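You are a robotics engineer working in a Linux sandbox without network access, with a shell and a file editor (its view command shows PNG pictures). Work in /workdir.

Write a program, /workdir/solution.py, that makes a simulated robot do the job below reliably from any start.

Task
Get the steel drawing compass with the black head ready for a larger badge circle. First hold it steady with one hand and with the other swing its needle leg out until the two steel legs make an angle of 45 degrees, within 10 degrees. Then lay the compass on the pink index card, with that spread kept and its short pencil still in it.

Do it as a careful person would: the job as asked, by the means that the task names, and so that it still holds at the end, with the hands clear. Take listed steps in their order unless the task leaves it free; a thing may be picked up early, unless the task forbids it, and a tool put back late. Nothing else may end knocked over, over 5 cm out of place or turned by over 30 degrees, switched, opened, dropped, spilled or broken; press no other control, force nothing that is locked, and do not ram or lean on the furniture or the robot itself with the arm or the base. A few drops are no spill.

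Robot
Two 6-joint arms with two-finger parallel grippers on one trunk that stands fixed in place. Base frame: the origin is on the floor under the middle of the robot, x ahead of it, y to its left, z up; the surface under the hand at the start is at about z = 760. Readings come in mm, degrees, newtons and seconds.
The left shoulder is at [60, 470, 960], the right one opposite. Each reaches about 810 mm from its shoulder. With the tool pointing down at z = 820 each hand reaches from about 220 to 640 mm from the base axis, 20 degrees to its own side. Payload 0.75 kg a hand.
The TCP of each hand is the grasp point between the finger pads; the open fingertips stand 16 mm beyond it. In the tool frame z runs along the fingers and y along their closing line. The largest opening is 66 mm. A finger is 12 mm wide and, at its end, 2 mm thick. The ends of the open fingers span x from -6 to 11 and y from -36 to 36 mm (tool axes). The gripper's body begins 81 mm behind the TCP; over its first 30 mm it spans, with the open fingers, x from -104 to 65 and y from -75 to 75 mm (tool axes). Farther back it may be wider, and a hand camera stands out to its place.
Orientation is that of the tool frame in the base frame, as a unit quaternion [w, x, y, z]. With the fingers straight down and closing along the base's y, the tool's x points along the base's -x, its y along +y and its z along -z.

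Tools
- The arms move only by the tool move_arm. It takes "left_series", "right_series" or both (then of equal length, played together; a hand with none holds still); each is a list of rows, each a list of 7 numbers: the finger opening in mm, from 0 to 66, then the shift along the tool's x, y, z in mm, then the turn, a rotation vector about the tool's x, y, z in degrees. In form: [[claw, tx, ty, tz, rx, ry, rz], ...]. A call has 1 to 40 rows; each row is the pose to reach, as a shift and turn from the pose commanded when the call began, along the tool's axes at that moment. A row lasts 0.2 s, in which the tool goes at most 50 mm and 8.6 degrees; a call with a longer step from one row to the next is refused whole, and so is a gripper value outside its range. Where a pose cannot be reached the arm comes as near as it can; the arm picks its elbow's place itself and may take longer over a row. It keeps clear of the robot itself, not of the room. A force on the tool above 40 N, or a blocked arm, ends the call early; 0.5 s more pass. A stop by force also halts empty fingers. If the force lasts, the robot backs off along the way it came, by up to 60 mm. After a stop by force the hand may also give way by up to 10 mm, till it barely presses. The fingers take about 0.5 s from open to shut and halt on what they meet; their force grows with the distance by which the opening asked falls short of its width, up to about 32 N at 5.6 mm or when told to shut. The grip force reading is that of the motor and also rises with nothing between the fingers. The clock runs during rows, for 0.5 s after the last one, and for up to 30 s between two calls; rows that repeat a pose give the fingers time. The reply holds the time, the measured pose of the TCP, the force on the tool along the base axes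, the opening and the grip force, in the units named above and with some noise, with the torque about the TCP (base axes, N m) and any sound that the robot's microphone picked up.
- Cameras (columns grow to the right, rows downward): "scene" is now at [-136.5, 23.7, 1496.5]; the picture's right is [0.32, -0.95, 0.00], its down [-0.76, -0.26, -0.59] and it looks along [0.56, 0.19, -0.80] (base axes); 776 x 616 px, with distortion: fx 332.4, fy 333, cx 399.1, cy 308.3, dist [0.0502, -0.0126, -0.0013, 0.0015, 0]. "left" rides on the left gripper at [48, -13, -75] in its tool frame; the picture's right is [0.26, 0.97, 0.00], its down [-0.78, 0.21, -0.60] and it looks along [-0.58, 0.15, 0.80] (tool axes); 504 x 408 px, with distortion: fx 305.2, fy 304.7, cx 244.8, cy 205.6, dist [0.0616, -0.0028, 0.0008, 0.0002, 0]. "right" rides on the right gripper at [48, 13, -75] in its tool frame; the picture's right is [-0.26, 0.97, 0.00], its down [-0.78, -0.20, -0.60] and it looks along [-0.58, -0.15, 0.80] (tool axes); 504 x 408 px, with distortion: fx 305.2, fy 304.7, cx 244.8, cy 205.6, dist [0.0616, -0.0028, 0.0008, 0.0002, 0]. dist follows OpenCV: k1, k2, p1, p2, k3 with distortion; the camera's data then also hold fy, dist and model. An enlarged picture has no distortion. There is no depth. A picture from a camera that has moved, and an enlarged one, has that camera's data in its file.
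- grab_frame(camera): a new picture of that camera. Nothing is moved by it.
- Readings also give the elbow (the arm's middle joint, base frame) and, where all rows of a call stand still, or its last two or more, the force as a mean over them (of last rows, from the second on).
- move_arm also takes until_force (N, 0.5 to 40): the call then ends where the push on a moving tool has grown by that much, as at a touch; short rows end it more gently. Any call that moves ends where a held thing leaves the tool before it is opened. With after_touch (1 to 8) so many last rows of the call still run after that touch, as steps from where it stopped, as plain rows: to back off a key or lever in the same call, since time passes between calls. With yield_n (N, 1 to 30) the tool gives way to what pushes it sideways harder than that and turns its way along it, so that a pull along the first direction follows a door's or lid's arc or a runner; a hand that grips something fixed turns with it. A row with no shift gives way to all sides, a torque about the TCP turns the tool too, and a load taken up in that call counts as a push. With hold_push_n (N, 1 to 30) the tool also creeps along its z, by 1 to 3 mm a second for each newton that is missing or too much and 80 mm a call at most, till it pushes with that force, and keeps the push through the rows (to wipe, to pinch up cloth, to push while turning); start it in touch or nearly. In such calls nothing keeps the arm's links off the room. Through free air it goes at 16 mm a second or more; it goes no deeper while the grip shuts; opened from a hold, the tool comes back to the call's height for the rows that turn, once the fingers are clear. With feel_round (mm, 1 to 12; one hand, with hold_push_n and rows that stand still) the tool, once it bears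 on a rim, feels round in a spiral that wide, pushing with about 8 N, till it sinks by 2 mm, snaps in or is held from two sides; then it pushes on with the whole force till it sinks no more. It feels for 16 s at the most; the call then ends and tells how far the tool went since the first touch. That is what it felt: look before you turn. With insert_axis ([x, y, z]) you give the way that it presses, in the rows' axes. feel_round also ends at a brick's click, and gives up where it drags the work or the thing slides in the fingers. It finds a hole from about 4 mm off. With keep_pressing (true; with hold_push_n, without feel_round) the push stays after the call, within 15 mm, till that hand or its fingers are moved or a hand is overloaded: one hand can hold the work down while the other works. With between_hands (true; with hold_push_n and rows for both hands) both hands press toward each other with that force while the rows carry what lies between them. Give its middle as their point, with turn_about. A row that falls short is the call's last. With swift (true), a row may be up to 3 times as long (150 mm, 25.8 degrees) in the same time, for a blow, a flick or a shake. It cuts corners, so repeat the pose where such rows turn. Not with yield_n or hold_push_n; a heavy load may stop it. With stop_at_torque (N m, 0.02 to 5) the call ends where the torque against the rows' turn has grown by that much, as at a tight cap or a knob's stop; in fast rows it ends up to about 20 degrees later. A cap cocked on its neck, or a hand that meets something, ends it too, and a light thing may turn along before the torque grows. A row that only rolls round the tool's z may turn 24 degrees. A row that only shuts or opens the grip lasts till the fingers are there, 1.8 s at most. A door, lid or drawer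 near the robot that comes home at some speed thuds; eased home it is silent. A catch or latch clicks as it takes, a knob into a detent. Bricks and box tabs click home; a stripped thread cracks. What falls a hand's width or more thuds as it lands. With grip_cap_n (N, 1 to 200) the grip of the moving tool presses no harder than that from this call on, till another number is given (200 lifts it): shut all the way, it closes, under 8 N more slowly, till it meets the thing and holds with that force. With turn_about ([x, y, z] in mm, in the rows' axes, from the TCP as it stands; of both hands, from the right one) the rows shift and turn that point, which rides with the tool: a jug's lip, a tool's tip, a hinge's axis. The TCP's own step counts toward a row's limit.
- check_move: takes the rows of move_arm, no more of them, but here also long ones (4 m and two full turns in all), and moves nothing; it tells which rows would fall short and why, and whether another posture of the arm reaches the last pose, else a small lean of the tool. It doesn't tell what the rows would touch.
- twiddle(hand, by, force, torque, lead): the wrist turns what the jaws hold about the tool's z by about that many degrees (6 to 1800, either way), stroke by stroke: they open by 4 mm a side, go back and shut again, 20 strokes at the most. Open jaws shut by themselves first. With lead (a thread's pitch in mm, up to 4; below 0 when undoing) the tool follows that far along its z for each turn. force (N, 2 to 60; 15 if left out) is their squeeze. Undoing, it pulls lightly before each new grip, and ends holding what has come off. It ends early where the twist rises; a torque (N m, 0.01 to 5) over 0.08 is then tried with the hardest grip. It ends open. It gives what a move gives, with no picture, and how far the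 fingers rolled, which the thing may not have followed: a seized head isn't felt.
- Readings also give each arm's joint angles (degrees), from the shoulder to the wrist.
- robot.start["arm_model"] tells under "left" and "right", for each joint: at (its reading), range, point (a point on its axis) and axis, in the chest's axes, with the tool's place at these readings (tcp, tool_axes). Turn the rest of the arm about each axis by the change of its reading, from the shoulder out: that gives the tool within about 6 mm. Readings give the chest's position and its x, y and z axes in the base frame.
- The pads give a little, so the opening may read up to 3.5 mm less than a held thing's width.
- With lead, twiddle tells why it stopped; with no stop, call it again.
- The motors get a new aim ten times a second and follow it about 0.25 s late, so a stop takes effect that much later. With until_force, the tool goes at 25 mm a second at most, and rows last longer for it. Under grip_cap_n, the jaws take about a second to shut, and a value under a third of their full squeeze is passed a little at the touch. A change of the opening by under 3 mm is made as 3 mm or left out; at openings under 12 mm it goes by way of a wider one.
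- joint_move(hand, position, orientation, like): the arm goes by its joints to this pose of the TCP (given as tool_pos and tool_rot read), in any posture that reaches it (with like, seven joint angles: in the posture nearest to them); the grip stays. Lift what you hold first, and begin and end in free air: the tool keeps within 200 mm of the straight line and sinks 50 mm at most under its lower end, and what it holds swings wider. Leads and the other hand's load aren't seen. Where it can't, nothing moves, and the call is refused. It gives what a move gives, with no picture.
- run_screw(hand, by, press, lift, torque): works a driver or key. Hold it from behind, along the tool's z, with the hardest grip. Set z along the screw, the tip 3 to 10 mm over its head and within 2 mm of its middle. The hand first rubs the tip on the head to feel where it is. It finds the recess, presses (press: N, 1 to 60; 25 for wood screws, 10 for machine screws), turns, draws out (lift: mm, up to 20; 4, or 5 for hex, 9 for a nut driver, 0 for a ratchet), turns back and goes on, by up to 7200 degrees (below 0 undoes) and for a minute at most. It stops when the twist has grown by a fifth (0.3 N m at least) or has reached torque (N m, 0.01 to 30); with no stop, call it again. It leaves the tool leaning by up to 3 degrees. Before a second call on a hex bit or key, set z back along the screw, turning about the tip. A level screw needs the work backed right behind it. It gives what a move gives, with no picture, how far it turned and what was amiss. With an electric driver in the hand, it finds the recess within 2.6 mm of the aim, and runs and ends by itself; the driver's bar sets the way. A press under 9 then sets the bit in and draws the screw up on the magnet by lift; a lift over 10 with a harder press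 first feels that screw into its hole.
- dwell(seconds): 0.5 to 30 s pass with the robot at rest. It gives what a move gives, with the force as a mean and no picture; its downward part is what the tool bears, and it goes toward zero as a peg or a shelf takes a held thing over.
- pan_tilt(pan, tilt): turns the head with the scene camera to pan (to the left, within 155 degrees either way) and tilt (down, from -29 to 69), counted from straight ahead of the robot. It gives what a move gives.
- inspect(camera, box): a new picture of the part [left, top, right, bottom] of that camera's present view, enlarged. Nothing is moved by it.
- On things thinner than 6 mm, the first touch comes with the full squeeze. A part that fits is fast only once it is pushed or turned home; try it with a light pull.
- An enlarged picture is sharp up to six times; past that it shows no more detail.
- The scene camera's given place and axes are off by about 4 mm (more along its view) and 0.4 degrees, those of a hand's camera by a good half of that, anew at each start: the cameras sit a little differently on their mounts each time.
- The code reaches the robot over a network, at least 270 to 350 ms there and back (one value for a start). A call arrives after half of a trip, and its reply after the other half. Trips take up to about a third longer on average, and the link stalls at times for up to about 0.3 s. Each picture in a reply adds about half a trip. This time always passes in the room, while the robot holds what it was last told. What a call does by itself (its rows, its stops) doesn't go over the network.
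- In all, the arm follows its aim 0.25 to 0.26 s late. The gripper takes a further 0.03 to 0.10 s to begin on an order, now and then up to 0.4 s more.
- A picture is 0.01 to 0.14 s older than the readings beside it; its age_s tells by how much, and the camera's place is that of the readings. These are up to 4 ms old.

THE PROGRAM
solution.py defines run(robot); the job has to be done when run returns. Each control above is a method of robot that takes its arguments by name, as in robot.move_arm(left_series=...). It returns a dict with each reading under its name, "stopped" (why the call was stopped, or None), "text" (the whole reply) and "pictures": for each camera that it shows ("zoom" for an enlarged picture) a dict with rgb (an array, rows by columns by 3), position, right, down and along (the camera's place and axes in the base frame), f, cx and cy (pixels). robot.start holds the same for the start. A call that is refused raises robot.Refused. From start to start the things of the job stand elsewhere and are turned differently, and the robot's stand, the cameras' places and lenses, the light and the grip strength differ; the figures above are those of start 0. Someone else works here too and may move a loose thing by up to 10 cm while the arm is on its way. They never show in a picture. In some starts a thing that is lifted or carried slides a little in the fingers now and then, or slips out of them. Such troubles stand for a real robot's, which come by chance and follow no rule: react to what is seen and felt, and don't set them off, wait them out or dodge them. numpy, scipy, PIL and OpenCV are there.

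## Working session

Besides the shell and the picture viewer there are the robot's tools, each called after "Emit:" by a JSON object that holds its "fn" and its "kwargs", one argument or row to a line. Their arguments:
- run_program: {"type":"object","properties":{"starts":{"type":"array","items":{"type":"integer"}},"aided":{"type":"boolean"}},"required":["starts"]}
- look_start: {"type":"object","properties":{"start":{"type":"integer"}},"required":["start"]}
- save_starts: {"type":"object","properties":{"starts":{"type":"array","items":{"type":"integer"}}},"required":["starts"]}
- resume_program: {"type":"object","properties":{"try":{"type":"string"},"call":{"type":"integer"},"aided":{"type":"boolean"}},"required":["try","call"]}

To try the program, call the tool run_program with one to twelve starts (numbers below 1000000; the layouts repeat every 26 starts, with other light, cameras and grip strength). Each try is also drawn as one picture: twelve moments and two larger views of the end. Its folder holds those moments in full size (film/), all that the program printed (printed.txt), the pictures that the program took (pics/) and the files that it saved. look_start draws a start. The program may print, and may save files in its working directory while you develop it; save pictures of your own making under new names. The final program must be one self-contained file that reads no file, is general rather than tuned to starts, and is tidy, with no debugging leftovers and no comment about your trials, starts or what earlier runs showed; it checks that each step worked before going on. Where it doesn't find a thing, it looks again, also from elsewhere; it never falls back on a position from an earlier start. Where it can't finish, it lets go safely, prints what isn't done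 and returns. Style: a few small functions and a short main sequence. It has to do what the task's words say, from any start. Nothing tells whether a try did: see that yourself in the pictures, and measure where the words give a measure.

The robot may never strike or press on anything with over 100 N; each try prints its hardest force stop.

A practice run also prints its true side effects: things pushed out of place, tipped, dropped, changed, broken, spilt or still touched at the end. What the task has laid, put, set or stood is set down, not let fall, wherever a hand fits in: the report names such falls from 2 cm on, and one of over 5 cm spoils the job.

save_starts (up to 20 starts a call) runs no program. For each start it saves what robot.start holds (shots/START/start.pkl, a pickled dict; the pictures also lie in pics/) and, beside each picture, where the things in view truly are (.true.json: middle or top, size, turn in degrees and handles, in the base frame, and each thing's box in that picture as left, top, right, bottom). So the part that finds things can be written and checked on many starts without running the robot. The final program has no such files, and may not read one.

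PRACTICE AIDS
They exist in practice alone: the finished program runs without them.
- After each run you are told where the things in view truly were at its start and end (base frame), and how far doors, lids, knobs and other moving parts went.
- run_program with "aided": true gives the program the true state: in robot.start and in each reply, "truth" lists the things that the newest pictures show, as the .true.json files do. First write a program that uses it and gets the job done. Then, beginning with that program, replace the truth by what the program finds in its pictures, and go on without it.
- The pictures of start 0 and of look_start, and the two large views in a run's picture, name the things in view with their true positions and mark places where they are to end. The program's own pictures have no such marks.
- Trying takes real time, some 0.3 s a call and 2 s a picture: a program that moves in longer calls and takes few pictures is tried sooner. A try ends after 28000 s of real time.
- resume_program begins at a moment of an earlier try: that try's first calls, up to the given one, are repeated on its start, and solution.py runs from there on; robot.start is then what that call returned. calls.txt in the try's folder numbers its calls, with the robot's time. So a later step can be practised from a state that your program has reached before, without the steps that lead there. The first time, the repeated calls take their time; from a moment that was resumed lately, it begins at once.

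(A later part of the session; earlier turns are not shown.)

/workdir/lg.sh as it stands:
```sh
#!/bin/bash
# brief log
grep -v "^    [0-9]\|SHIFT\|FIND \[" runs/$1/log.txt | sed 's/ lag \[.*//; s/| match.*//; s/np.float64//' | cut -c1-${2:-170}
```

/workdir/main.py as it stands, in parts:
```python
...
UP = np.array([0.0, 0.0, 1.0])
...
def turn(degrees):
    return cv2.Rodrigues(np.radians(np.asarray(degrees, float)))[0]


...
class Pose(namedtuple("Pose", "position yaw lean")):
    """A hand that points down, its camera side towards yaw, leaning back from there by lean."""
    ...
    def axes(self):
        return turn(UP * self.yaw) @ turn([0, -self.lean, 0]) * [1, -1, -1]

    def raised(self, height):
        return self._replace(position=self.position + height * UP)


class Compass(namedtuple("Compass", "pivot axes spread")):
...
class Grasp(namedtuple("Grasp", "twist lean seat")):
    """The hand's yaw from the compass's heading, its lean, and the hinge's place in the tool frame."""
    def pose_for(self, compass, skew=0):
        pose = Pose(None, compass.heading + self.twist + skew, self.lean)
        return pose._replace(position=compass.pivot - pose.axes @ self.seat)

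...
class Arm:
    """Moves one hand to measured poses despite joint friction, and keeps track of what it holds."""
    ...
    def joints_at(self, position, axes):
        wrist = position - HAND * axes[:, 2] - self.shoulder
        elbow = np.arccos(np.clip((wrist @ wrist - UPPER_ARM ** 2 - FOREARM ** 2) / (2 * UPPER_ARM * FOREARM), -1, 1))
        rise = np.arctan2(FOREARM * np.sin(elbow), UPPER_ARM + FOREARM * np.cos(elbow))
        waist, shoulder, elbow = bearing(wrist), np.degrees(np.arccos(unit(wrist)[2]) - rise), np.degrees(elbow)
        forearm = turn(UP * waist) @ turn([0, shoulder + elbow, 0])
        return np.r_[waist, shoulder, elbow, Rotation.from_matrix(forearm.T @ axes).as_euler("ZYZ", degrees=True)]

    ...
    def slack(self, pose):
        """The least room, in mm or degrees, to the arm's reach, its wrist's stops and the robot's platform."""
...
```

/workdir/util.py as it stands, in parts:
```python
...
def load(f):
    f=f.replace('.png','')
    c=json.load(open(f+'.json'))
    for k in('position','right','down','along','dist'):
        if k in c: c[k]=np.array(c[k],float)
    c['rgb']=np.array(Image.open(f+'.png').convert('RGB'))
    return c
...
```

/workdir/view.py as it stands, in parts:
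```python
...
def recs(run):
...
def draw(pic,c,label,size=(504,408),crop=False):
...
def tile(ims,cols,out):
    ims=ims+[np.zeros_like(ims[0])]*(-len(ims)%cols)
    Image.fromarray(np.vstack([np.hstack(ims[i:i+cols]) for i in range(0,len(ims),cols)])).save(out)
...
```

```bash
cd /workdir && cat > t7.py <<'E'
from main import *
import pickle
np.set_printoptions(precision=0,suppress=True,linewidth=200)
class Rb: pass
rb=Rb(); rb.start=pickle.load(open('shots/6/start.pkl','rb'))
a=Arm(rb,'left')
c=Compass(np.array([498.5,674.8,762.4]),turn(UP*26.1),20)
for lean in (30,15,0):
  g=Grasp(0,lean,np.array([3,0,12])-2.5*Pose(None,0,lean).axes[0])
  for sk in (0,7,-7,14,-14,21):
    p=g.pose_for(c,sk)
    print(lean,sk,[(a.joints_at(q.position,q.axes)[3:],round(a.slack(q))) for q in (p,p.raised(30),p.raised(80))])
E
python t7.py | sed 's/array//g'; ./lg.sh 013_start4 150 | grep -v "go \|clear_hands"
```

```text
30 0 [(([  7.,   6., 172.]), 1), (([  4.,  10., 175.]), -2), (([  2.,  18., 177.]), -4)]
30 7 [(([ 40.,   8., 131.]), 12), (([ 26.,  12., 146.]), 27), (([ 16.,  19., 156.]), 17)]
30 -7 [(([ -33.,    7., -141.]), 8), (([ -20.,   11., -154.]), 19), (([ -12.,   19., -162.]), 11)]
30 14 [(([ 52.,  12., 112.]), 28), (([ 39.,  15., 126.]), 41), (([ 26.,  22., 139.]), 34)]
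30 -14 [(([ -50.,   11., -117.]), 23), (([ -36.,   14., -131.]), 36), (([ -23.,   21., -144.]), 29)]
30 21 [(([ 55.,  17., 102.]), 47), (([ 44.,  20., 113.]), 58), (([ 33.,  26., 125.]), 48)]
15 0 [(([  1.,  30., 178.]), -5), (([  1.,  35., 178.]), -5), (([  0.,  42., 178.]), -5)]
15 7 [(([  5.,  31., 167.]), 6), (([  4.,  35., 168.]), 5), (([  3.,  42., 169.]), 4)]
15 -7 [(([  -3.,   31., -171.]), 2), (([  -3.,   35., -171.]), 2), (([  -3.,   42., -172.]), 1)]
15 14 [(([  8.,  32., 156.]), 17), (([  7.,  36., 158.]), 15), (([  6.,  43., 159.]), 14)]
15 -14 [(([  -7.,   31., -160.]), 13), (([  -6.,   35., -161.]), 12), (([  -6.,   43., -162.]), 11)]
15 21 [(([ 12.,  33., 146.]), 27), (([ 10.,  37., 148.]), 25), (([  9.,  44., 149.]), 24)]
0 0 [(([  0.,  54., 179.]), -6), (([  0.,  58., 179.]), -6), (([  0.,  65., 179.]), -6)]
0 7 [(([  0.,  54., 172.]), 1), (([  0.,  58., 172.]), 1), (([  0.,  65., 172.]), 1)]
0 -7 [(([   0.,   54., -174.]), -1), (([   0.,   58., -174.]), -1), (([   0.,   65., -174.]), -1)]
0 14 [(([  0.,  54., 165.]), 8), (([  0.,  58., 165.]), 8), (([  0.,  65., 165.]), 8)]
0 -14 [(([   0.,   54., -167.]), 6), (([   0.,   58., -167.]), 6), (([   0.,   65., -167.]), 6)]
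0 21 [(([  0.,  54., 158.]), 15), (([  0.,  58., 158.]), 15), (([  0.,  65., 158.]), 15)]
== survey call 0 t 0
      TRUTH [380.0, 30.0, 765.0] [0.05, 0.07, 1.0] 23.6 [[430.0, 25.0, 763.0]]
  CARD 006_scene Card(centre=array([ 422., -182.,  760.]), yaw=(60.0))
      TRUTH [380.0, 30.0, 765.0] [0.05, 0.07, 1.0] 23.6 [[430.0, 25.0, 763.0]]
  FIT 007_zoom piv [381.1  31.  764.9] h -17.9 up [1.  1.4] s 20.2 | 1.00 1.00 1.00 0.93 0.88 0.86 1.00 1.00 
== pick_up call 7 t 10.8
      TRUTH [380.0, 30.0, 765.0] [0.05, 0.07, 1.0] 23.6 [[430.0, 25.0, 763.0]]
  FIT 012_right piv [384.4  31.8 767.6] h -17.0 up [-1.8  4.8] s 20.1 | 1.00 1.00 1.00 0.93 1.00 1.00 1.00 0.94 
      TRUTH [380.0, 30.0, 765.0] [0.05, 0.07, 1.0] 23.6 [[430.0, 25.0, 763.0]]
  FIT 015_right piv [382.3  33.4 767.8] h -17.0 up [-2.1  4.8] s 19.8 | 1.00 0.00 1.00 1.00 0.00 1.00 1.00 1.00 
  TOUCH right [376.4  35.2 776.7] yaw -17.0 lean 30.0 err [-0.3  0.8  3.6]
  SEAT [-0.6  0.7 14.1] twist 0.5 pitch -3.0 roll -4.0 s 19.8
      TRUTH [381.0, 31.0, 765.0] [0.05, 0.07, 1.0] 23.6 [[430.0, 25.0, 763.0]]
  FIT 025_right piv [382.4  34.6 768.8] h -16.8 up [-0.4  4.5] s 20.0 | 1.00 0.00 1.00 1.00 0.00 0.14 0.88 1.00 
  SEAT [-0.4 -0.9 13. ] twist 0.2 pitch -1.0 roll -3.9 s 20.0
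== swing_leg call 27 t 42.6
      TRUTH [379.0, 20.0, 801.0] [0.01, 0.04, 1.0] 23.6 [[422.0, 46.0, 799.0]]
  FIT 030_right piv [380.   25.  802.2] h 20.7 up [-1.9  3. ] s 20.2 | 1.00 0.00 1.00 1.00 0.00 0.07 0.90 0.83 
  SEAT [-0.4 -0.6 13.2] twist -0.3 pitch -0.3 roll -3.7 s 20.2
== sweep call 30 t 46.5
      TRUTH [380.0, 20.0, 801.0] [0.01, 0.04, 1.0] 23.6 [[422.0, 46.0, 799.0]]
  FIT 034_left piv [383.5  22.8 799.2] h 21.5 up [-1.7  2.3] s 20.0 | 1.00 1.00 0.94 0.88 0.00 0.07 0.60 0.00 
      TRUTH [380.0, 20.0, 801.0] [0.01, 0.04, 1.0] 23.6 [[422.0, 46.0, 799.0]]
  FIT 037_left piv [385.3  23.2 801.9] h 21.8 up [-0.9 -1.3] s 19.8 | 1.00 1.00 1.00 0.97 0.50 0.14 0.00 0.00 
      TRUTH [379.0, 20.0, 801.0] [0.01, 0.03, 1.0] 33.3 [[420.0, 50.0, 799.0]]
  FIT 046_right piv [380.   25.  802.4] h 21.2 up [-0.8  3.1] s 30.6 | 1.00 0.00 1.00 1.00 0.00 0.00 0.90 0.89 
  SEAT [-0.3 -0.5 13.2] twist -0.5 pitch 0.8 roll -3.4 s 30.6
      TRUTH [378.0, 21.0, 801.0] [0.03, 0.01, 1.0] 37.1 [[416.0, 54.0, 799.0]]
  FIT 049_right piv [378.9  25.9 802.6] h 24.6 up [-0.3  3.3] s 34.8 | 1.00 0.00 1.00 1.00 0.00 0.07 0.90 0.78 
  SEAT [ 0.   0.1 13.1] twist -3.5 pitch 1.4 roll -3.5 s 34.8
      TRUTH [377.0, 23.0, 801.0] [0.05, 0.01, 1.0] 41.0 [[413.0, 58.0, 800.0]]
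  FIT 052_right piv [377.2  27.6 803.2] h 25.5 up [0.2 3.3] s 39.0 | 1.00 0.00 1.00 1.00 0.00 0.21 0.88 0.78 
  SEAT [ 0.   0.3 13.2] twist -4.0 pitch 2.1 roll -3.2 s 39.0
      TRUTH [377.0, 23.0, 802.0] [0.06, 0.0, 1.0] 42.4 [[412.0, 59.0, 800.0]]
  FIT 055_right piv [377.3  28.1 803.5] h 26.0 up [1.  3.5] s 40.7 | 0.90 0.00 1.00 1.00 0.00 0.14 0.88 0.78 
  SEAT [-0.1  0.2 13.4] twist -4.5 pitch 2.9 roll -3.3 s 40.7
      TRUTH [380.0, 21.0, 802.0] [0.06, 0.0, 1.0] 40.9 [[416.0, 56.0, 800.0]]
  FIT 059_right piv [380.7  26.  803.9] h 25.2 up [1.3 3.5] s 38.8 | 1.00 0.00 1.00 1.00 0.00 0.14 0.88 0.72 
  SEAT [ 0.3  0.2 13.4] twist -4.3 pitch 3.1 roll -3.3 s 38.8
== sweep call 59 t 81.9
      TRUTH [380.0, 21.0, 802.0] [0.06, 0.0, 1.0] 40.6 [[416.0, 56.0, 800.0]]
  FIT 063_left piv [384.3  24.5 804. ] h 26.3 up [ 1.9 -1. ] s 36.3 | 1.00 1.00 1.00 1.00 0.50 0.08 0.75 0.00 
      TRUTH [380.0, 21.0, 802.0] [0.06, 0.0, 1.0] 40.5 [[416.0, 56.0, 800.0]]
  FIT 066_left piv [385.4  24.7 806. ] h 26.2 up [ 2.5 -3.4] s 35.7 | 1.00 1.00 1.00 1.00 1.00 0.29 0.00 0.00 
      TRUTH [380.0, 21.0, 802.0] [0.07, 0.0, 1.0] 40.3 [[416.0, 56.0, 800.0]]
  FIT 071_right piv [380.7  25.9 803.8] h 25.1 up [1.9 3.9] s 38.2 | 0.86 0.00 1.00 1.00 0.00 0.14 0.90 0.78 
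  SEAT [ 0.2  0.1 13.5] twist -4.2 pitch 3.8 roll -3.5 s 38.2
      TRUTH [379.0, 22.0, 802.0] [0.07, 0.0, 1.0] 41.8 [[414.0, 57.0, 800.0]]
  FIT 074_right piv [379.4  26.9 804.1] h 25.4 up [1.9 3.9] s 39.7 | 0.88 0.00 1.00 1.00 0.00 0.14 1.00 0.72 
  SEAT [ 0.1 -0.1 13.4] twist -4.3 pitch 3.9 roll -3.4 s 39.7
      TRUTH [378.0, 23.0, 802.0] [0.07, 0.0, 1.0] 42.9 [[413.0, 59.0, 800.0]]
  FIT 077_right piv [378.   27.6 804.4] h 25.8 up [2.  4.2] s 41.0 | 0.88 0.00 1.00 1.00 0.00 0.21 0.88 0.78 
  SEAT [ 0.2  0.5 13.3] twist -4.3 pitch 4.0 roll -3.5 s 41.0
      TRUTH [377.0, 24.0, 803.0] [0.08, 0.0, 1.0] 43.6 [[411.0, 60.0, 800.0]]
  FIT 080_right piv [377.2  28.6 804.7] h 26.3 up [2.6 4.4] s 41.7 | 0.88 0.25 1.00 1.00 0.00 0.14 0.90 0.83 
  SEAT [ 0.2  0.2 13.2] twist -4.8 pitch 4.9 roll -3.6 s 41.7
      TRUTH [376.0, 25.0, 803.0] [0.09, 0.0, 1.0] 44.8 [[410.0, 61.0, 800.0]]
  FIT 083_right piv [376.2  29.3 805. ] h 26.8 up [2.9 4.9] s 43.0 | 0.88 0.50 1.00 1.00 0.00 0.21 0.88 0.78 
  SEAT [ 0.1  0.3 13.2] twist -5.0 pitch 5.3 roll -3.9 s 43.0
      TRUTH [376.0, 25.0, 803.0] [0.09, 0.0, 1.0] 45.8 [[409.0, 62.0, 800.0]]
  FIT 086_right piv [376.1  29.8 805.3] h 26.9 up [3.6 6. ] s 44.2 | 0.88 0.75 1.00 1.00 0.00 0.14 0.88 0.78 
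  SEAT [ 0.3  0.4 13.3] twist -5.2 pitch 6.4 roll -4.7 s 44.2
      TRUTH [380.0, 22.0, 803.0] [0.08, -0.01, 1.0] 44.1 [[415.0, 58.0, 801.0]]
  FIT 090_right piv [381.   26.9 806.1] h 25.8 up [3.5 5.5] s 42.4 | 1.00 0.50 1.00 1.00 0.00 0.14 0.90 0.83 
  SEAT [ 0.7  0.3 13.3] twist -4.9 pitch 6.2 roll -4.6 s 42.4
== aim_at_card call 93 t 124.1
      TRUTH [380.0, 22.0, 803.0] [0.08, -0.01, 1.0] 43.7 [[415.0, 58.0, 801.0]]
  CARD 094_scene Card(centre=array([ 417., -183.,  760.]), yaw=(60.0))
      TRUTH [421.0, -149.0, 797.0] [-0.01, -0.09, 1.0] 43.5 [[426.0, -198.0, 792.0]]
  FIT 097_right piv [ 422.1 -150.   799.6] h -104.8 up [ 1.3 -7.2] s 42.2 | 1.00 0.00 0.93 1.00 0.00 0.57 1.00 0.50 
  SEAT [ 1.5 -0.  12.8] twist -4.3 pitch 6.3 roll -3.5 s 42.2
      TRUTH [421.0, -149.0, 797.0] [-0.01, -0.1, 1.0] 43.4 [[425.0, -198.0, 792.0]]
  CARD 099_right Card(centre=array([ 424. , -182. ,  764.8]), yaw=(61.5))
      TRUTH [441.0, -159.0, 798.0] [-0.02, -0.08, 1.0] 43.4 [[434.0, -209.0, 794.0]]
  FIT 102_right piv [ 441.1 -159.6  801.2] h -118.1 up [-0.8 -6.5] s 41.4 | 1.00 0.00 0.93 1.00 0.00 0.57 0.80 0.56 
  SEAT [ 1.3  0.6 11.9] twist -4.7 pitch 6.1 roll -2.7 s 41.4
      TRUTH [441.0, -159.0, 798.0] [-0.02, -0.08, 1.0] 43.3 [[434.0, -209.0, 794.0]]
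  CARD 104_right Card(centre=array([ 422. , -183. ,  764.8]), yaw=(61.5))
== put_down call 104 t 138.4
  TOUCH right [ 449.1 -160.4  779.5] yaw -127.2 lean 30.0 err [-0.7  0.2  0.7]
== survey call 118 t 154.3
      TRUTH [444.0, -166.0, 768.0] [0.02, -0.05, 1.0] 43.0 [[432.0, -214.0, 765.0]]
  CARD 123_scene Card(centre=array([ 422., -183.,  760.]), yaw=(58.5))
      TRUTH [444.0, -166.0, 768.0] [0.02, -0.05, 1.0] 43.0 [[432.0, -214.0, 765.0]]
  FIT 124_zoom piv [590.7 596.  765. ] h 35.1 up [ 0.4 -1.9] s 9.3 | 0.50 0.42 0.47 0.12 0.00 0.00 0.10 0.22 
  FIND NONE guess piv [583.1 598.6 765. ] h 40.0 up [ 0. -0.] s 20.0
      TRUTH [444.0, -166.0, 768.0] [0.02, -0.05, 1.0] 43.0 [[432.0, -214.0, 765.0]]
  FIT 125_zoom piv [ 585.5 -663.   765.1] h 156.2 up [7.4 3.9] s 58.5 | 0.05 0.00 0.11 0.48 0.50 0.00 0.00 0.33 
  FIND NONE guess piv [ 595.9 -676.6  765. ] h 140.0 up [0. 0.] s 45.0
      TRUTH [444.0, -166.0, 768.0] [0.02, -0.05, 1.0] 43.0 [[432.0, -214.0, 765.0]]
  FIT 126_zoom piv [621.2 -19.7 765. ] h 73.0 up [-0.2 -0.3] s 62.2 | 0.02 0.00 0.11 0.45 0.00 0.00 0.00 0.22 
  FIND NONE guess piv [610.1 -35.7 765. ] h 60.0 up [ 0. -0.] s 45.0
      TRUTH [444.0, -166.0, 768.0] [0.02, -0.05, 1.0] 43.0 [[432.0, -214.0, 765.0]]
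  FIT 127_zoom piv [ 444.1 -167.   765.1] h -126.3 up [-0.7  1.2] s 38.0 | 1.00 1.00 1.00 0.93 0.50 0.36 0.62 0.89 
== pick_up call 127 t 161.9
      TRUTH [444.0, -166.0, 768.0] [0.02, -0.05, 1.0] 43.0 [[432.0, -214.0, 765.0]]
  FIT 130_right piv [ 445.8 -168.5  768.4] h -124.4 up [0.2 3.2] s 40.4 | 0.98 1.00 1.00 1.00 1.00 0.93 1.00 0.61 
      TRUTH [444.0, -166.0, 768.0] [0.02, -0.05, 1.0] 43.0 [[432.0, -214.0, 765.0]]
  FIT 133_right piv [ 444.9 -167.4  768.1] h -124.2 up [-0.3  2.9] s 40.3 | 1.00 0.25 1.00 0.94 0.00 1.00 1.00 0.78 
  TOUCH right [ 448.3 -162.4  777. ] yaw -124.2 lean 30.0 err [2.5 1.1 2.3]
  SEAT [ 1.9  1.6 13.8] twist -0.2 pitch -3.0 roll 1.3 s 40.3
      TRUTH [447.0, -170.0, 768.0] [0.01, -0.03, 1.0] 42.9 [[435.0, -218.0, 766.0]]
  FIT 149_right piv [ 447.9 -170.6  768.6] h -124.8 up [-0.3  3.1] s 40.5 | 1.00 0.00 0.96 0.83 0.00 0.50 0.75 0.78 
  SEAT [ 2.9 -0.4 14.2] twist 0.2 pitch -3.3 roll 1.2 s 40.5
== aim_at_card call 150 t 195.6
      TRUTH [447.0, -168.0, 799.0] [0.02, -0.04, 1.0] 42.9 [[435.0, -217.0, 797.0]]
  CARD 151_scene Card(centre=array([ 420., -180.,  760.]), yaw=(60.0))
      TRUTH [424.0, -144.0, 798.0] [0.02, -0.02, 1.0] 42.8 [[430.0, -194.0, 797.0]]
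  FIT 155_right piv [ 426.  -144.6  801.1] h -103.7 up [-1.2  3.4] s 40.3 | 1.00 0.00 1.00 1.00 0.00 0.64 1.00 0.61 
  SEAT [ 3.3 -0.2 13.2] twist 0.2 pitch -3.4 roll 1.5 s 40.3
      TRUTH [424.0, -144.0, 798.0] [0.02, -0.02, 1.0] 42.8 [[430.0, -194.0, 797.0]]
  CARD 157_right Card(centre=array([ 423. , -182. ,  763.8]), yaw=(60.0))
      TRUTH [440.0, -163.0, 795.0] [0.04, -0.02, 1.0] 42.7 [[431.0, -213.0, 795.0]]
  FIT 160_right piv [ 440.5 -163.9  796.7] h -119.8 up [1.9 5.3] s 39.9 | 1.00 0.00 1.00 1.00 0.00 0.79 1.00 0.61 
  SEAT [ 2.7 -0.2 13.9] twist -0.1 pitch -4.8 roll 1.5 s 39.9
      TRUTH [440.0, -163.0, 795.0] [0.04, -0.02, 1.0] 42.7 [[431.0, -213.0, 795.0]]
  CARD 162_right Card(centre=array([ 421. , -182. ,  763.8]), yaw=(61.5))
== put_down call 162 t 207.6
  TOUCH right [ 448.3 -156.8  779.5] yaw -122.6 lean 30.0 err [-0.8 -0.1 -0.2]
== survey call 175 t 223.1
      TRUTH [444.0, -166.0, 768.0] [0.02, -0.05, 1.0] 42.5 [[433.0, -215.0, 765.0]]
  CARD 180_scene Card(centre=array([ 423., -183.,  760.]), yaw=(57.0))
      TRUTH [444.0, -166.0, 768.0] [0.02, -0.05, 1.0] 42.5 [[433.0, -215.0, 765.0]]
  FIT 181_zoom piv [590.4 595.9 765. ] h 35.2 up [-0.2 -1.8] s 9.5 | 0.50 0.50 0.44 0.10 0.00 0.00 0.10 0.22 
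  FIND NONE guess piv [583.1 598.6 765. ] h 40.0 up [ 0. -0.] s 20.0
      TRUTH [444.0, -166.0, 768.0] [0.02, -0.05, 1.0] 42.5 [[433.0, -215.0, 765.0]]
  FIT 182_zoom piv [ 585.6 -663.1  765.1] h 155.9 up [7.6 4.3] s 59.5 | 0.05 0.00 0.11 0.50 0.50 0.00 0.00 0.33 
  FIND NONE guess piv [ 597.9 -676.6  765. ] h 140.0 up [0. 0.] s 45.0
      TRUTH [444.0, -166.0, 768.0] [0.02, -0.05, 1.0] 42.5 [[433.0, -215.0, 765.0]]
  FIT 183_zoom piv [ 569.2 -479.2  765. ] h -20.2 up [ 0.8 -0.6] s 41.5 | 0.33 0.42 0.50 0.00 0.00 0.36 0.30 0.50 
  FIND NONE guess piv [ 578.1 -479.8  765. ] h -20.0 up [0. 0.] s 20.0
      TRUTH [444.0, -166.0, 768.0] [0.02, -0.05, 1.0] 42.5 [[433.0, -215.0, 765.0]]
  FIT 184_zoom piv [621.3 -20.6 765. ] h 72.2 up [ 0.1 -0.4] s 63.8 | 0.00 0.00 0.11 0.45 0.00 0.00 0.00 0.22 
  FIND NONE guess piv [610.1 -35.7 765. ] h 60.0 up [ 0. -0.] s 45.0
      TRUTH [444.0, -166.0, 768.0] [0.02, -0.05, 1.0] 42.5 [[433.0, -215.0, 765.0]]
  CARD 190_scene Card(centre=array([ 421., -183.,  760.]), yaw=(60.0))
      TRUTH [444.0, -166.0, 768.0] [0.02, -0.05, 1.0] 42.5 [[433.0, -215.0, 765.0]]
  FIT 191_zoom piv [ 600.4 -669.8  764.9] h 131.6 up [-2.9  4.5] s 75.6 | 0.26 0.00 0.44 0.17 0.25 0.00 0.40 0.17 
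  FIND NONE guess piv [ 597.9 -676.6  765. ] h 140.0 up [0. 0.] s 45.0
      TRUTH [444.0, -166.0, 768.0] [0.02, -0.05, 1.0] 42.5 [[433.0, -215.0, 765.0]]
  FIT 192_zoom piv [621.4 -19.7 765. ] h 71.9 up [ 0.2 -0.4] s 64.3 | 0.00 0.00 0.11 0.45 0.00 0.00 0.00 0.22 
  FIND NONE guess piv [610.1 -35.7 765. ] h 60.0 up [ 0. -0.] s 45.0
      TRUTH [444.0, -166.0, 768.0] [0.02, -0.05, 1.0] 42.5 [[433.0, -215.0, 765.0]]
  FIT 193_zoom piv [ 556.9 -143.9  765. ] h -38.6 up [ 0.3 -1.3] s 26.7 | 0.21 0.50 0.08 0.45 0.00 0.14 0.20 0.33 
  FIND NONE guess piv [ 547.1 -142.6  765. ] h -40.0 up [0. 0.] s 20.0
      TRUTH [444.0, -166.0, 768.0] [0.02, -0.05, 1.0] 42.5 [[433.0, -215.0, 765.0]]
  FIT 194_zoom piv [ 445.  -166.6  765.1] h -124.8 up [-1.2  0.1] s 37.3 | 0.74 1.00 0.72 0.83 0.38 0.21 0.38 0.00 
== pick_up call 194 t 247.3
      TRUTH [444.0, -166.0, 768.0] [0.02, -0.05, 1.0] 42.5 [[433.0, -215.0, 765.0]]
  FIT 199_right piv [ 446.5 -168.8  767.7] h -123.8 up [1. 2.] s 40.0 | 1.00 1.00 1.00 1.00 1.00 0.86 0.88 0.72 
      TRUTH [444.0, -166.0, 768.0] [0.02, -0.05, 1.0] 42.5 [[433.0, -215.0, 765.0]]
  FIT 204_right piv [ 445.9 -167.9  766.9] h -123.5 up [0.9 1.4] s 39.8 | 1.00 0.75 1.00 0.95 0.00 1.00 1.00 0.61 
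  TOUCH right [ 449.3 -162.8  775.8] yaw -123.5 lean 30.0 err [2.1 1.3 3.8]
  SEAT [ 1.1  1.  15.1] twist -0.8 pitch -2.5 roll -0.2 s 39.8
      TRUTH [448.0, -169.0, 768.0] [0.02, -0.04, 1.0] 42.4 [[435.0, -217.0, 766.0]]
  FIT 218_right piv [ 449.6 -169.6  768.2] h -126.1 up [0.6 1.1] s 40.2 | 1.00 0.00 0.96 0.88 0.00 0.50 0.75 0.78 
  SEAT [ 1.8 -1.4 14.2] twist 1.9 pitch -2.2 roll -0.3 s 40.2
== aim_at_card call 219 t 285.2
      TRUTH [446.0, -168.0, 800.0] [0.03, -0.04, 1.0] 42.4 [[433.0, -216.0, 798.0]]
  CARD 220_scene Card(centre=array([ 421., -180.,  760.]), yaw=(61.5))
      TRUTH [396.0, -203.0, 803.0] [-0.01, -0.01, 1.0] 42.1 [[411.0, -155.0, 804.0]]
  FIT 225_right piv [ 392.4 -196.7  801.2] h 54.4 up [-1.1 -2.1] s 39.8 | 1.00 0.00 1.00 1.00 0.00 0.57 1.00 0.50 
  SEAT [ 1.9 -1.2 14.2] twist 1.1 pitch -2.4 roll 0.5 s 39.8
      TRUTH [396.0, -203.0, 803.0] [-0.01, -0.01, 1.0] 42.1 [[411.0, -155.0, 804.0]]
  CARD 227_right Card(centre=array([ 413. , -178. ,  764.1]), yaw=(60.0))
== put_down call 227 t 298.6
  TOUCH right [ 381.3 -200.9  780.5] yaw 53.1 lean 30.0 err [-1.4  1.2 -3.1]
== survey call 241 t 314.2
      TRUTH [390.0, -202.0, 768.0] [-0.02, 0.05, 1.0] 41.9 [[406.0, -155.0, 765.0]]
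  CARD 247_scene Card(centre=array([ 424., -183.,  760.]), yaw=(60.0))
      TRUTH [390.0, -202.0, 768.0] [-0.02, 0.05, 1.0] 41.9 [[406.0, -155.0, 765.0]]
  FIT 248_zoom piv [591.3 595.8 765. ] h 35.4 up [-0.9 -1.1] s 9.8 | 0.52 0.50 0.44 0.10 0.00 0.00 0.12 0.22 
  FIND NONE guess piv [583.1 598.6 765. ] h 40.0 up [ 0. -0.] s 20.0
      TRUTH [390.0, -202.0, 768.0] [-0.02, 0.05, 1.0] 41.9 [[406.0, -155.0, 765.0]]
  FIT 249_zoom piv [ 585.7 -663.1  765.1] h 156.1 up [7.7 4.2] s 59.3 | 0.05 0.00 0.11 0.50 0.50 0.00 0.00 0.39 
  FIND NONE guess piv [ 597.9 -676.6  765. ] h 140.0 up [0. 0.] s 45.0
      TRUTH [390.0, -202.0, 768.0] [-0.02, 0.05, 1.0] 41.9 [[406.0, -155.0, 765.0]]
  FIT 250_zoom piv [621.6 -22.7 765. ] h 70.6 up [ 0.3 -0.6] s 66.6 | 0.00 0.17 0.11 0.45 0.00 0.00 0.00 0.17 
  FIND NONE guess piv [610.1 -35.7 765. ] h 60.0 up [ 0. -0.] s 45.0
      TRUTH [390.0, -202.0, 768.0] [-0.02, 0.05, 1.0] 41.9 [[406.0, -155.0, 765.0]]
  FIT 251_zoom piv [ 392.4 -199.2  764.9] h 51.0 up [-0.6  0.7] s 41.0 | 1.00 1.00 0.97 0.95 0.50 0.36 0.60 0.78 
END 251 326.0
```

```bash
cd /workdir && for s in 0 5 7 9; do echo "#### $s"; ./lg.sh 013_start$s 130 | grep  "^==\|SEAT\|TOUCH\|relay\|NONE\|zoom" | grep -v clear_hands; done
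```

```text
#### 0
== survey call 0 t 0
  FIT 007_zoom piv [436.5  26.3 764.9] h -18.2 up [1.2 1.2] s 20.3 | 1.00 1.00 1.00 0.88 1.00 0.57 0.60 1.00 
== pick_up call 7 t 10.3
  TOUCH left [419.3  26.5 775. ] yaw -19.8 lean 30.0 err [ 0.7 -2.1  2.4]
  SEAT [-1.6 -1.7 12.2] twist -0.1 pitch -5.0 roll 0.2 s 19.6
  SEAT [-1.9 -0.1 11.8] twist -2.6 pitch -3.5 roll -1.1 s 19.6
== swing_leg call 31 t 47.6
  SEAT [-1.4 -0.4 11.5] twist -2.1 pitch -3.0 roll -2.2 s 19.8
== sweep call 35 t 52.3
  SEAT [-1.  -0.2 11.1] twist -2.3 pitch -1.0 roll -2.9 s 29.1
  SEAT [-1.  -0.1 12.1] twist -3.7 pitch 0.1 roll -2.6 s 33.7
  SEAT [-1.2  0.  12.6] twist -4.2 pitch 1.3 roll -2.8 s 36.3
  SEAT [-0.9 -0.  12.2] twist -4.0 pitch 2.0 roll -3.1 s 34.6
== sweep call 59 t 82.8
  SEAT [-0.7 -0.1 12.3] twist -3.8 pitch 2.7 roll -3.5 s 34.2
  SEAT [-1.   0.3 12.1] twist -3.9 pitch 2.5 roll -3.2 s 35.0
  SEAT [-1.2  0.3 12.6] twist -4.3 pitch 2.2 roll -3.3 s 36.6
  SEAT [-1.3  0.2 12.1] twist -4.2 pitch 2.3 roll -2.9 s 34.6
== sweep call 82 t 108.2
  SEAT [-1.2  0.2 12.3] twist -4.1 pitch 2.5 roll -3.3 s 33.0
  SEAT [-1.4  0.4 12.9] twist -4.4 pitch 2.4 roll -3.6 s 35.9
  SEAT [-0.5  0.4 12.9] twist -4.5 pitch 3.1 roll -3.4 s 38.0
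  relay_pose left [434.4  33.5 778.3] yaw -31.8 lean 30.0
== put_down call 106 t 139.9
  TOUCH left [434.4  33.5 778.3] yaw -31.8 lean 30.0 err [ 7.5 -5.9  0.6]
== survey call 122 t 159.3
  FIT 129_zoom piv [456.9  25.8 765.1] h -27.2 up [-0.8  0.2] s 35.0 | 1.00 1.00 1.00 0.93 0.75 0.79 0.60 1.00 
== pick_up call 129 t 171.3
  TOUCH left [441.5  26.6 775.1] yaw -27.8 lean 30.0 err [-1.2  0.2  3.4]
  SEAT [ 0.1 -0.4 14.2] twist -0.3 pitch -6.2 roll -0.7 s 33.6
  SEAT [ 1.2  0.2 13.1] twist -3.1 pitch -3.6 roll -0.4 s 34.0
== swing_leg call 150 t 205.3
  SEAT [ 1.7  0.  13.3] twist -2.9 pitch -2.6 roll -0.8 s 34.7
== sweep call 154 t 210.0
  SEAT [ 1.9  0.1 13.3] twist -2.7 pitch -1.9 roll -1.1 s 38.5
  SEAT [ 1.9  0.4 13.7] twist -3.3 pitch -1.3 roll -0.9 s 40.5
  SEAT [ 1.9  0.5 13.6] twist -3.7 pitch -0.7 roll -1.1 s 41.9
  SEAT [ 1.6  0.4 13.9] twist -3.9 pitch 0.3 roll -1.2 s 43.3
  SEAT [ 1.5  0.6 13.9] twist -4.2 pitch 1.7 roll -1.5 s 44.1
  SEAT [ 1.6  0.5 14.1] twist -4.3 pitch 1.8 roll -1.2 s 43.8
== aim_at_card call 185 t 252.4
  SEAT [ 3.4  0.2 16.3] twist -2.6 pitch 3.8 roll 0.1 s 43.4
== put_down call 194 t 271.0
  TOUCH left [372.7 -86.6 780.4] yaw -120.1 lean 30.0 err [ 3.7 -5.9  3.3]
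== survey call 213 t 292.2
  FIT 220_zoom piv [ 375.7 -102.6  765.1] h -119.3 up [-2.1  1.5] s 39.8 | 1.00 1.00 1.00 0.90 0.38 0.07 0.50 0.89 
#### 5
== survey call 0 t 0
  FIT 007_zoom piv [397.4 130.5 765.1] h -18.9 up [-0.6  0.8] s 20.4 | 1.00 1.00 1.00 0.88 0.88 0.86 0.70 1.00 
== pick_up call 7 t 9.9
  TOUCH left [379.1 135.4 771.6] yaw -15.7 lean 30.0 err [0.9 1.1 3.6]
  SEAT [-1.4  1.3 13.5] twist 0.2 pitch -4.4 roll 0.4 s 19.6
  SEAT [-0.3 -0.5 13.4] twist 1.9 pitch -3.3 roll 0.7 s 19.6
== swing_leg call 28 t 42.0
  SEAT [ 0.3 -0.5 12.9] twist 1.9 pitch -2.6 roll 1.4 s 20.1
== sweep call 32 t 46.9
  SEAT [ 0.6 -0.7 12.4] twist 1.2 pitch -2.6 roll 1.6 s 34.5
  SEAT [ 1.1 -0.4 12.1] twist -0.7 pitch -2.0 roll 2.0 s 37.1
  SEAT [ 1.2 -0.1 12.6] twist -3.0 pitch -0.6 roll 2.6 s 40.0
  SEAT [ 0.9 -0.1 12.9] twist -4.0 pitch -0.8 roll 2.4 s 42.1
  SEAT [ 0.8  0.6 13.4] twist -4.7 pitch -0.0 roll 2.3 s 43.7
  SEAT [ 1.5  0.2 13. ] twist -4.3 pitch 0.4 roll 2.4 s 42.6
== aim_at_card call 64 t 89.3
  relay_pose left [387.   82.  775.2] yaw 26.8 lean 30.0
== put_down call 65 t 89.3
  TOUCH left [387.   82.  775.2] yaw 26.8 lean 30.0 err [ 0.9 -1.4  1.5]
== survey call 77 t 105.8
  FIT 083_zoom piv [407.3  81.4 764.9] h 28.4 up [-1.1  1.6] s 42.1 | 1.00 1.00 1.00 0.81 1.00 0.71 0.90 0.72 
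== pick_up call 83 t 115.0
  TOUCH right [382.2  81.2 775.4] yaw 30.2 lean 30.0 err [1.2 1.2 1.5]
  SEAT [-1.4  0.5 11.2] twist -0.4 pitch -2.0 roll -1.8 s 40.3
  SEAT [ 1.1 -0.4 12.8] twist -1.2 pitch -0.7 roll -1.7 s 38.8
== swing_leg call 107 t 150.8
  SEAT [ 1.3 -0.3 12.9] twist -1.2 pitch -0.6 roll -1.7 s 38.8
== sweep call 110 t 153.3
  SEAT [ 0.7 -0.3 13.1] twist -1.3 pitch -0.4 roll -1.6 s 38.7
  SEAT [ 1.  -0.1 13.3] twist -2.2 pitch -0.2 roll -1.5 s 40.1
  SEAT [ 1.1 -0.1 13.5] twist -2.6 pitch 0.3 roll -1.6 s 41.4
  SEAT [ 1.2 -0.1 13.4] twist -2.9 pitch 0.6 roll -1.6 s 42.1
  SEAT [ 0.8  0.2 13.6] twist -3.2 pitch 0.9 roll -1.9 s 42.6
  SEAT [ 1.4 -0.1 13.6] twist -3.6 pitch 1.4 roll -2.1 s 43.9
  SEAT [ 1.6 -0.1 13.3] twist -3.4 pitch 1.7 roll -2.1 s 43.4
== aim_at_card call 144 t 197.4
  SEAT [ 1.7 -0.3 13.5] twist -3.3 pitch 2.1 roll -2.2 s 43.0
== put_down call 154 t 216.8
  TOUCH right [ 362.3 -170.8  777.3] yaw 57.7 lean 30.0 err [-0.1  1.6  1.7]
== survey call 166 t 231.1
  FIT 173_zoom piv [ 378.9 -164.8  765. ] h 61.4 up [-1.3 -1.8] s 44.4 | 0.95 1.00 1.00 0.95 0.50 0.50 0.50 0.89 
#### 7
== survey call 0 t 0
  FIT 007_zoom piv [394.7 183.  765.1] h -18.7 up [-0.1  1.1] s 20.3 | 1.00 1.00 1.00 0.88 0.88 0.86 0.40 1.00 
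== pick_up call 7 t 10.0
  TOUCH left [380.9 194.  772.3] yaw -13.4 lean 30.0 err [1.4 1.2 3. ]
  SEAT [-1.6  1.5 12.8] twist -0.1 pitch -2.0 roll 0.7 s 20.1
  SEAT [ 0.4 -0.3 12.4] twist -0.7 pitch -0.9 roll 0.3 s 20.0
== swing_leg call 26 t 41.2
  SEAT [ 0.8 -0.3 12.5] twist -0.4 pitch -0.2 roll -0.6 s 20.3
== sweep call 29 t 45.8
  SEAT [ 0.9 -0.2 12.7] twist -0.8 pitch 0.1 roll -0.9 s 26.8
  SEAT [ 0.5  0.1 13.3] twist -2.8 pitch -0.9 roll -0.7 s 39.1
  SEAT [-4.8  0.2 14.9] twist -3.1 pitch 1.4 roll 0.2 s 41.2
  SEAT [-4.9  0.3 15. ] twist -3.1 pitch 1.4 roll -0.7 s 44.4
  SEAT [-5.1  0.4 14.9] twist -3.0 pitch 1.7 roll -1.0 s 44.4
== aim_at_card call 59 t 86.3
  relay_pose left [352.4  93.7 780.3] yaw 94.2 lean 30.0
== put_down call 60 t 86.3
  TOUCH left [352.4  93.7 780.3] yaw 94.2 lean 30.0 err [0.7 1.4 0.9]
== survey call 74 t 106.9
  FIT 080_zoom piv [362.3  98.7 765. ] h 94.8 up [-0.5 -2. ] s 45.4 | 1.00 1.00 1.00 0.98 0.38 0.93 1.00 1.00 
== pick_up call 80 t 114.9
  TOUCH right [350.7  92.  774.6] yaw 90.0 lean 30.0 err [ 0.7 -1.   3. ]
  SEAT [ 0.3 -0.7 13.9] twist -0.2 pitch -4.1 roll -1.3 s 43.9
  SEAT [ 0.2 -1.  13.2] twist 1.0 pitch -3.0 roll -1.8 s 38.1
== swing_leg call 101 t 148.7
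  SEAT [ 0.2 -0.8 13.7] twist 0.5 pitch -1.9 roll -1.7 s 38.0
== sweep call 105 t 152.7
  SEAT [ 0.4 -0.9 13.5] twist 0.4 pitch -0.7 roll -1.8 s 37.6
  SEAT [ 0.4 -0.8 13.7] twist -0.0 pitch -0.4 roll -1.9 s 38.0
  SEAT [ 0.5 -0.2 13.9] twist -1.9 pitch 0.4 roll -2.4 s 39.2
  SEAT [ 0.5 -0.2 14. ] twist -2.5 pitch 0.8 roll -3.1 s 41.1
  SEAT [ 0.5 -0.3 14. ] twist -2.3 pitch 0.9 roll -3.7 s 40.9
== sweep call 130 t 185.8
  SEAT [ 0.6 -0.5 14.1] twist -2.3 pitch 1.2 roll -4.1 s 40.6
  SEAT [ 0.7 -0.4 14.1] twist -2.3 pitch 1.5 roll -4.4 s 40.6
  SEAT [ 0.8 -0.6 13.9] twist -2.4 pitch 2.0 roll -4.5 s 41.1
  SEAT [ 0.6 -0.3 14.2] twist -2.7 pitch 2.2 roll -4.5 s 42.0
  SEAT [ 0.9 -0.2 14. ] twist -3.1 pitch 2.2 roll -4.6 s 43.0
  SEAT [ 0.7 -0.1 13.9] twist -3.5 pitch 2.2 roll -4.7 s 43.8
  SEAT [ 0.8 -0.1 13.9] twist -3.4 pitch 2.0 roll -4.7 s 43.3
== aim_at_card call 164 t 230.4
  SEAT [ 4.2 -0.3 17.1] twist -1.4 pitch 4.7 roll -4.2 s 42.6
== put_down call 171 t 239.2
  TOUCH right [ 317.4 -117.3  779.8] yaw 158.1 lean 30.0 err [-1.5  0.  -1.6]
== survey call 185 t 255.1
  FIT 191_zoom piv [ 313.9 -113.7  765.2] h 162.5 up [-2.2  0.9] s 42.5 | 1.00 1.00 0.97 0.95 1.00 0.86 1.00 1.00 
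#### 9
== survey call 0 t 0
  FIT 007_zoom piv [440.   77.6 764.9] h -18.2 up [1.4 1.5] s 20.1 | 1.00 1.00 1.00 0.90 0.88 0.43 0.90 1.00 
== pick_up call 7 t 10.7
  TOUCH left [425.4  86.1 770.5] yaw -17.4 lean 30.0 err [-2.8  1.8  3.5]
  SEAT [ 2.   0.9 15.3] twist -0.2 pitch -4.7 roll 0.1 s 19.6
  SEAT [ 2.4 -0.3 14.4] twist -0.6 pitch -4.4 roll 0.6 s 19.6
== swing_leg call 24 t 39.3
  SEAT [ 3.7 -0.3 13.4] twist -0.4 pitch -2.7 roll 0.7 s 20.1
== sweep call 28 t 44.1
  SEAT [ 4.1 -0.2 13.4] twist -1.6 pitch -1.5 roll 1.1 s 28.0
  SEAT [ 4.1 -0.1 13.5] twist -1.9 pitch -1.0 roll 0.8 s 43.2
  SEAT [ 3.9 -0.  13.7] twist -2.1 pitch -1.1 roll 0.5 s 45.2
  SEAT [ 4.  -0.1 13.6] twist -2.1 pitch -1.0 roll 0.2 s 45.0
== aim_at_card call 56 t 81.5
  SEAT [ 4.3 -0.4 12.7] twist -2.1 pitch -0.6 roll 0.6 s 44.9
== put_down call 62 t 87.0
  TOUCH left [372.2 -83.7 772.3] yaw -54.6 lean 30.0 err [1.4 1.7 3.5]
== survey call 73 t 100.2
  FIT 080_zoom piv [385.8 -96.4 765.2] h -53.2 up [-1.2 -1.3] s 43.6 | 1.00 1.00 1.00 0.88 0.50 0.36 0.62 1.00 
```

```bash
cd /workdir && for r in 011_start2 012_start8 012_start11 012_start13 012_start17 012_start20; do echo "#### $r"; awk '/== sweep/{f=1} /== (aim|put)/{f=0} f' runs/$r/log.txt | grep -B6 "SEAT" | grep "SEAT\|^    [0-9]" | sed 's/.*\] w /w /' | tr -d '\n' | sed 's/\(s [0-9][0-9]\.[0-9]\)/\1\n/g'; done; echo; awk '/== sweep/{f=1} /== (aim|put)/{f=0} f' runs/013_start0/log.txt | head -60 | grep -v "SHIFT\|FIND\|FIT" | cut -c1-120
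```

```text
#### 011_start2
w 27.1    SEAT [ 1.1 -0.3 11.6] twist -2.3 pitch 1.1 roll 4.0 s 30.4
w 12.2    SEAT [ 1.1 -0.3 11.8] twist -3.2 pitch 0.0 roll 1.7 s 41.1
w 8.9    SEAT [-0.  -0.2 13.1] twist -3.3 pitch -1.0 roll -0.4 s 42.7
w 6.0    SEAT [-0.8  0.1 14.4] twist -3.5 pitch -1.5 roll -2.1 s 44.2
  SEAT [-1.4  0.2 15.1] twist -3.5 pitch -1.5 roll -3.6 s 44.0
#### 012_start8
w 51.0  w 31.0    SEAT [ 2.1 -0.5 11.5] twist 1.7 pitch 0.7 roll 4.2 s 31.4
w 17.2    SEAT [ 1.5 -0.4 12. ] twist 1.0 pitch -2.3 roll 2.5 s 43.2
w 14.3    SEAT [ 0.7 -0.3 13.4] twist 0.4 pitch -3.3 roll 1.5 s 43.9
w 41.1  w 41.1    SEAT [ 0.2 -0.2 13.9] twist 0.3 pitch -3.2 roll 0.4 s 43.6
#### 012_start11
w 51.0  w 31.0    SEAT [ 1.  -0.2 15. ] twist -1.5 pitch -2.6 roll 2.9 s 33.8
w 20.4    SEAT [ 0.7 -0.3 15.5] twist -1.9 pitch -2.9 roll 2.4 s 41.8
w 16.5    SEAT [ 0.3 -0.3 15.9] twist -2.3 pitch -3.5 roll 1.7 s 43.1
w 13.8    SEAT [-0.2 -0.2 16.5] twist -2.4 pitch -3.5 roll 0.7 s 44.1
w 41.7  w 41.7    SEAT [-0.3 -0.1 16.5] twist -2.5 pitch -2.9 roll -0.4 s 43.9
#### 012_start13
w 50.0  w 30.0    SEAT [ 2.7 -0.8 14.8] twist 0.9 pitch 0.3 roll -6.3 s 32.4
w 18.0    SEAT [ 2.6 -0.8 14.8] twist 0.5 pitch 1.3 roll -6.9 s 41.8
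w 14.0    SEAT [ 2.7 -0.8 14.6] twist 0.4 pitch 2.3 roll -7.5 s 45.2
w 40.0  w 40.0    SEAT [ 2.9 -0.8 14.3] twist 0.2 pitch 3.0 roll -8.1 s 45.2
#### 012_start17
w 51.1  w 31.2    SEAT [ 0.8 -0.7 13.1] twist -2.7 pitch -0.7 roll 2.6 s 28.5
w 14.4    SEAT [ 0.1  0.2 13.7] twist -3.8 pitch 0.8 roll 1.1 s 39.3
w 9.4    SEAT [-0.4  0.  14.2] twist -4.0 pitch 1.4 roll -0.7 s 41.2
w 5.1    SEAT [-1.1  0.3 15.3] twist -4.6 pitch 0.2 roll -1.9 s 42.9
w 41.0  w 41.0    SEAT [-1.9  0.6 16. ] twist -4.5 pitch 0.0 roll -3.3 s 42.6
#### 012_start20
w 50.9  w 31.2    SEAT [-1.1 -0.  13.8] twist -2.1 pitch -1.7 roll 1.2 s 34.6
w 21.3    SEAT [-1.1  0.1 13.7] twist -2.7 pitch -0.6 roll -0.0 s 39.1
w 15.4    SEAT [-1.1 -0.1 13.6] twist -2.9 pitch 1.0 roll -1.5 s 41.9
w 11.6    SEAT [-1.2  0.1 13.3] twist -3.2 pitch 2.3 roll -1.9 s 43.0
w 7.6    SEAT [-2.5  0.4 14.7] twist -3.8 pitch 3.6 roll -3.7 s 44.6
w 41.6  w 41.6    SEAT [-2.5  0.6 14.9] twist -3.8 pitch 4.4 roll -5.4 s 44.2

== sweep call 35 t 52.3
    36 57.3 mr [ 412.8 -129.9  845.6] q [35 50 58 22 94 45] F [-20 -15   1] w 66.1  
    37 58.4 mr [ 413.6 -126.9  848.3] q [36 50 57 22 94 46] F [-13 -10  -3] w 66.1  
    38 59.4 mr [ 414.2 -126.2  850.6] q [36 50 56 22 95 46] F [-3 -2 -3] w 66.1  
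  go right [ 414.4 -126.8  853.1] yaw 167.5 lean 30.0 err [-0.2  0.6 -2.5] lag [ 0.  -0.4  0.3  0.3  0.2  0.3] [-0.1 -2.
      TRUTH [355.0, -120.0, 795.0] [0.05, 0.03, 1.0] 23.6 [[403.0, -134.0, 792.0]]
    41 62.7 mr [ 424.3 -122.6  820.8] q [36 56 51 20 95 44] F [-23 -16   2] w 52.8  
    42 63.9 mr [ 421.4 -117.9  821.4] q [36 56 51 21 95 43] F [-8 -7  3] w 52.8  
  go right [ 421.6 -119.5  821.7] yaw 170.4 lean 30.0 err [-0.2  1.6 -0.3] lag [ 0.2 -0.4  0.3 -0.   0.3  0.3] [-0.1 -2.
      TRUTH [355.0, -120.0, 795.0] [0.05, 0.02, 1.0] 23.6 [[403.0, -134.0, 792.0]]
    45 66.9 mr [ 420.5 -119.   815.7] q [36 56 51 21 94 43] F [5 4 6] w 52.8  
  go right [ 420.8 -118.6  816.9] yaw 170.6 lean 30.0 err [-0.3 -0.4 -1.2] lag [ 0.2 -0.5  0.2 -0.   0.3  0.3] [-0.1 -2.
    46 68.0 mr [ 419.9 -117.8  796.6] q [36 58 51 21 93 43] F [ 0 -2  5] w 52.8  
  go right [ 420.8 -118.6  796.9] yaw 170.6 lean 30.0 err [-0.9  0.8 -0.3] lag [ 0.2 -0.6  0.3 -0.   0.3  0.3] [-0.1 -2.
    47 69.2 mr [ 419.4 -118.   794.8] q [36 58 52 21 92 43] F [-7 -6  4] w 33.2  
      TRUTH [355.0, -119.0, 794.0] [0.05, 0.02, 1.0] 32.3 [[404.0, -130.0, 792.0]]
  SEAT [-1.  -0.2 11.1] twist -2.3 pitch -1.0 roll -2.9 s 29.1
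    50 72.6 mr [ 421.1 -120.   793.7] q [36 58 52 21 92 43] F [-8 -6  3] w 17.5  
      TRUTH [357.0, -118.0, 794.0] [0.05, -0.02, 1.0] 36.6 [[407.0, -125.0, 791.0]]
  SEAT [-1.  -0.1 12.1] twist -3.7 pitch 0.1 roll -2.6 s 33.7
    53 76.0 mr [ 421.4 -122.1  792.9] q [36 58 52 20 93 43] F [-17 -15   3] w 7.3  
      TRUTH [358.0, -117.0, 793.0] [0.06, -0.03, 1.0] 39.0 [[408.0, -122.0, 790.0]]
  SEAT [-1.2  0.  12.6] twist -4.2 pitch 1.3 roll -2.8 s 36.3
    56 80.2 mr [ 421.6 -123.1  792.6] q [36 58 52 20 93 43] F [0 1 0] w 43.0  
    57 81.4 mr [ 419.8 -119.2  825.2] q [36 56 50 21 96 44] F [-2 -2 -8] w 43.0  
  go right [ 420.8 -118.6  831.9] yaw 170.6 lean 30.0 err [-1.  -0.6 -6.7] lag [ 0.  -0.6  0.3  0.4  0.2  0.1] [-0.1 -3.
      TRUTH [355.0, -118.0, 793.0] [0.06, -0.04, 1.0] 37.7 [[405.0, -125.0, 790.0]]
  SEAT [-0.9 -0.  12.2] twist -4.0 pitch 2.0 roll -3.1 s 34.6
== sweep call 59 t 82.8
    60 84.6 mr [ 413.6 -122.1  848.5] q [36 51 54 22 96 45] F [25 19 -3] w 66.1  
  go right [ 414.2 -123.8  846.4] yaw 169.3 lean 30.0 err [-0.6  1.7  2.1] lag [ 0.  -0.6  1.2  0.3  0.2 -0.1] [-0.3 -3.
      TRUTH [355.0, -118.0, 793.0] [0.06, -0.04, 1.0] 37.5 [[405.0, -125.0, 790.0]]
    63 87.8 mr [ 422.3 -117.8  816.6] q [36 56 51 21 94 43] F [-19 -16   2] w 38.8  
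  go right [ 421.3 -117.5  814.8] yaw 171.2 lean 30.0 err [ 1.  -0.3  1.8] lag [ 0.2  0.   1.2  0.3  0.2 -0.1] [-0.3 -3.
      TRUTH [355.0, -118.0, 793.0] [0.06, -0.04, 1.0] 37.4 [[405.0, -125.0, 790.0]]
    66 90.8 mr [ 422.9 -115.5  814.9] q [36 57 49 20 96 42] F [-23 -17   3] w 38.8  
  go right [ 421.4 -115.8  815.3] yaw 171.8 lean 30.0 err [ 1.5  0.3 -0.4] lag [ 0.2 -0.2  1.2  0.3  0.2 -0.1] [-0.3 -3.
    67 91.9 mr [ 418.  -117.6  793.4] q [36 59 50 21 94 42] F [5 3 5] w 38.8  
    68 93.0 mr [ 425.  -112.6  798.9] q [36 59 49 21 94 42] F [ 7  4 -6] w 38.8  
    69 94.2 mr [ 420.3 -116.6  796.8] q [36 59 50 21 94 42] F [23 17 -8] w 38.8  
  go right [ 421.4 -115.8  795.3] yaw 171.8 lean 30.0 err [-1.1 -0.8  1.5] lag [ 0.2 -0.4  0.2  0.1  0.3 -0.2] [-0.3 -3.
    70 95.5 mr [ 418.4 -117.6  797.1] q [36 58 50 21 94 42] F [ 3  3 -8] w 28.0  
```

```bash
cd /workdir && python - <<'E'
from view import *
ims=[]
for run,ns in (('013_start0',(4,7,8)),('013_start9',(4,7,9)),('013_start7',(4,8,9)),):
    R=recs(run)
    for n in ns:
        r=R[n]; ims.append(draw(r['pic'],r['fit'],r['name']+' %.0f'%r['fit'].spread))
tile(ims,3,'pics/m.png')
E
```

```text
(no output)
```

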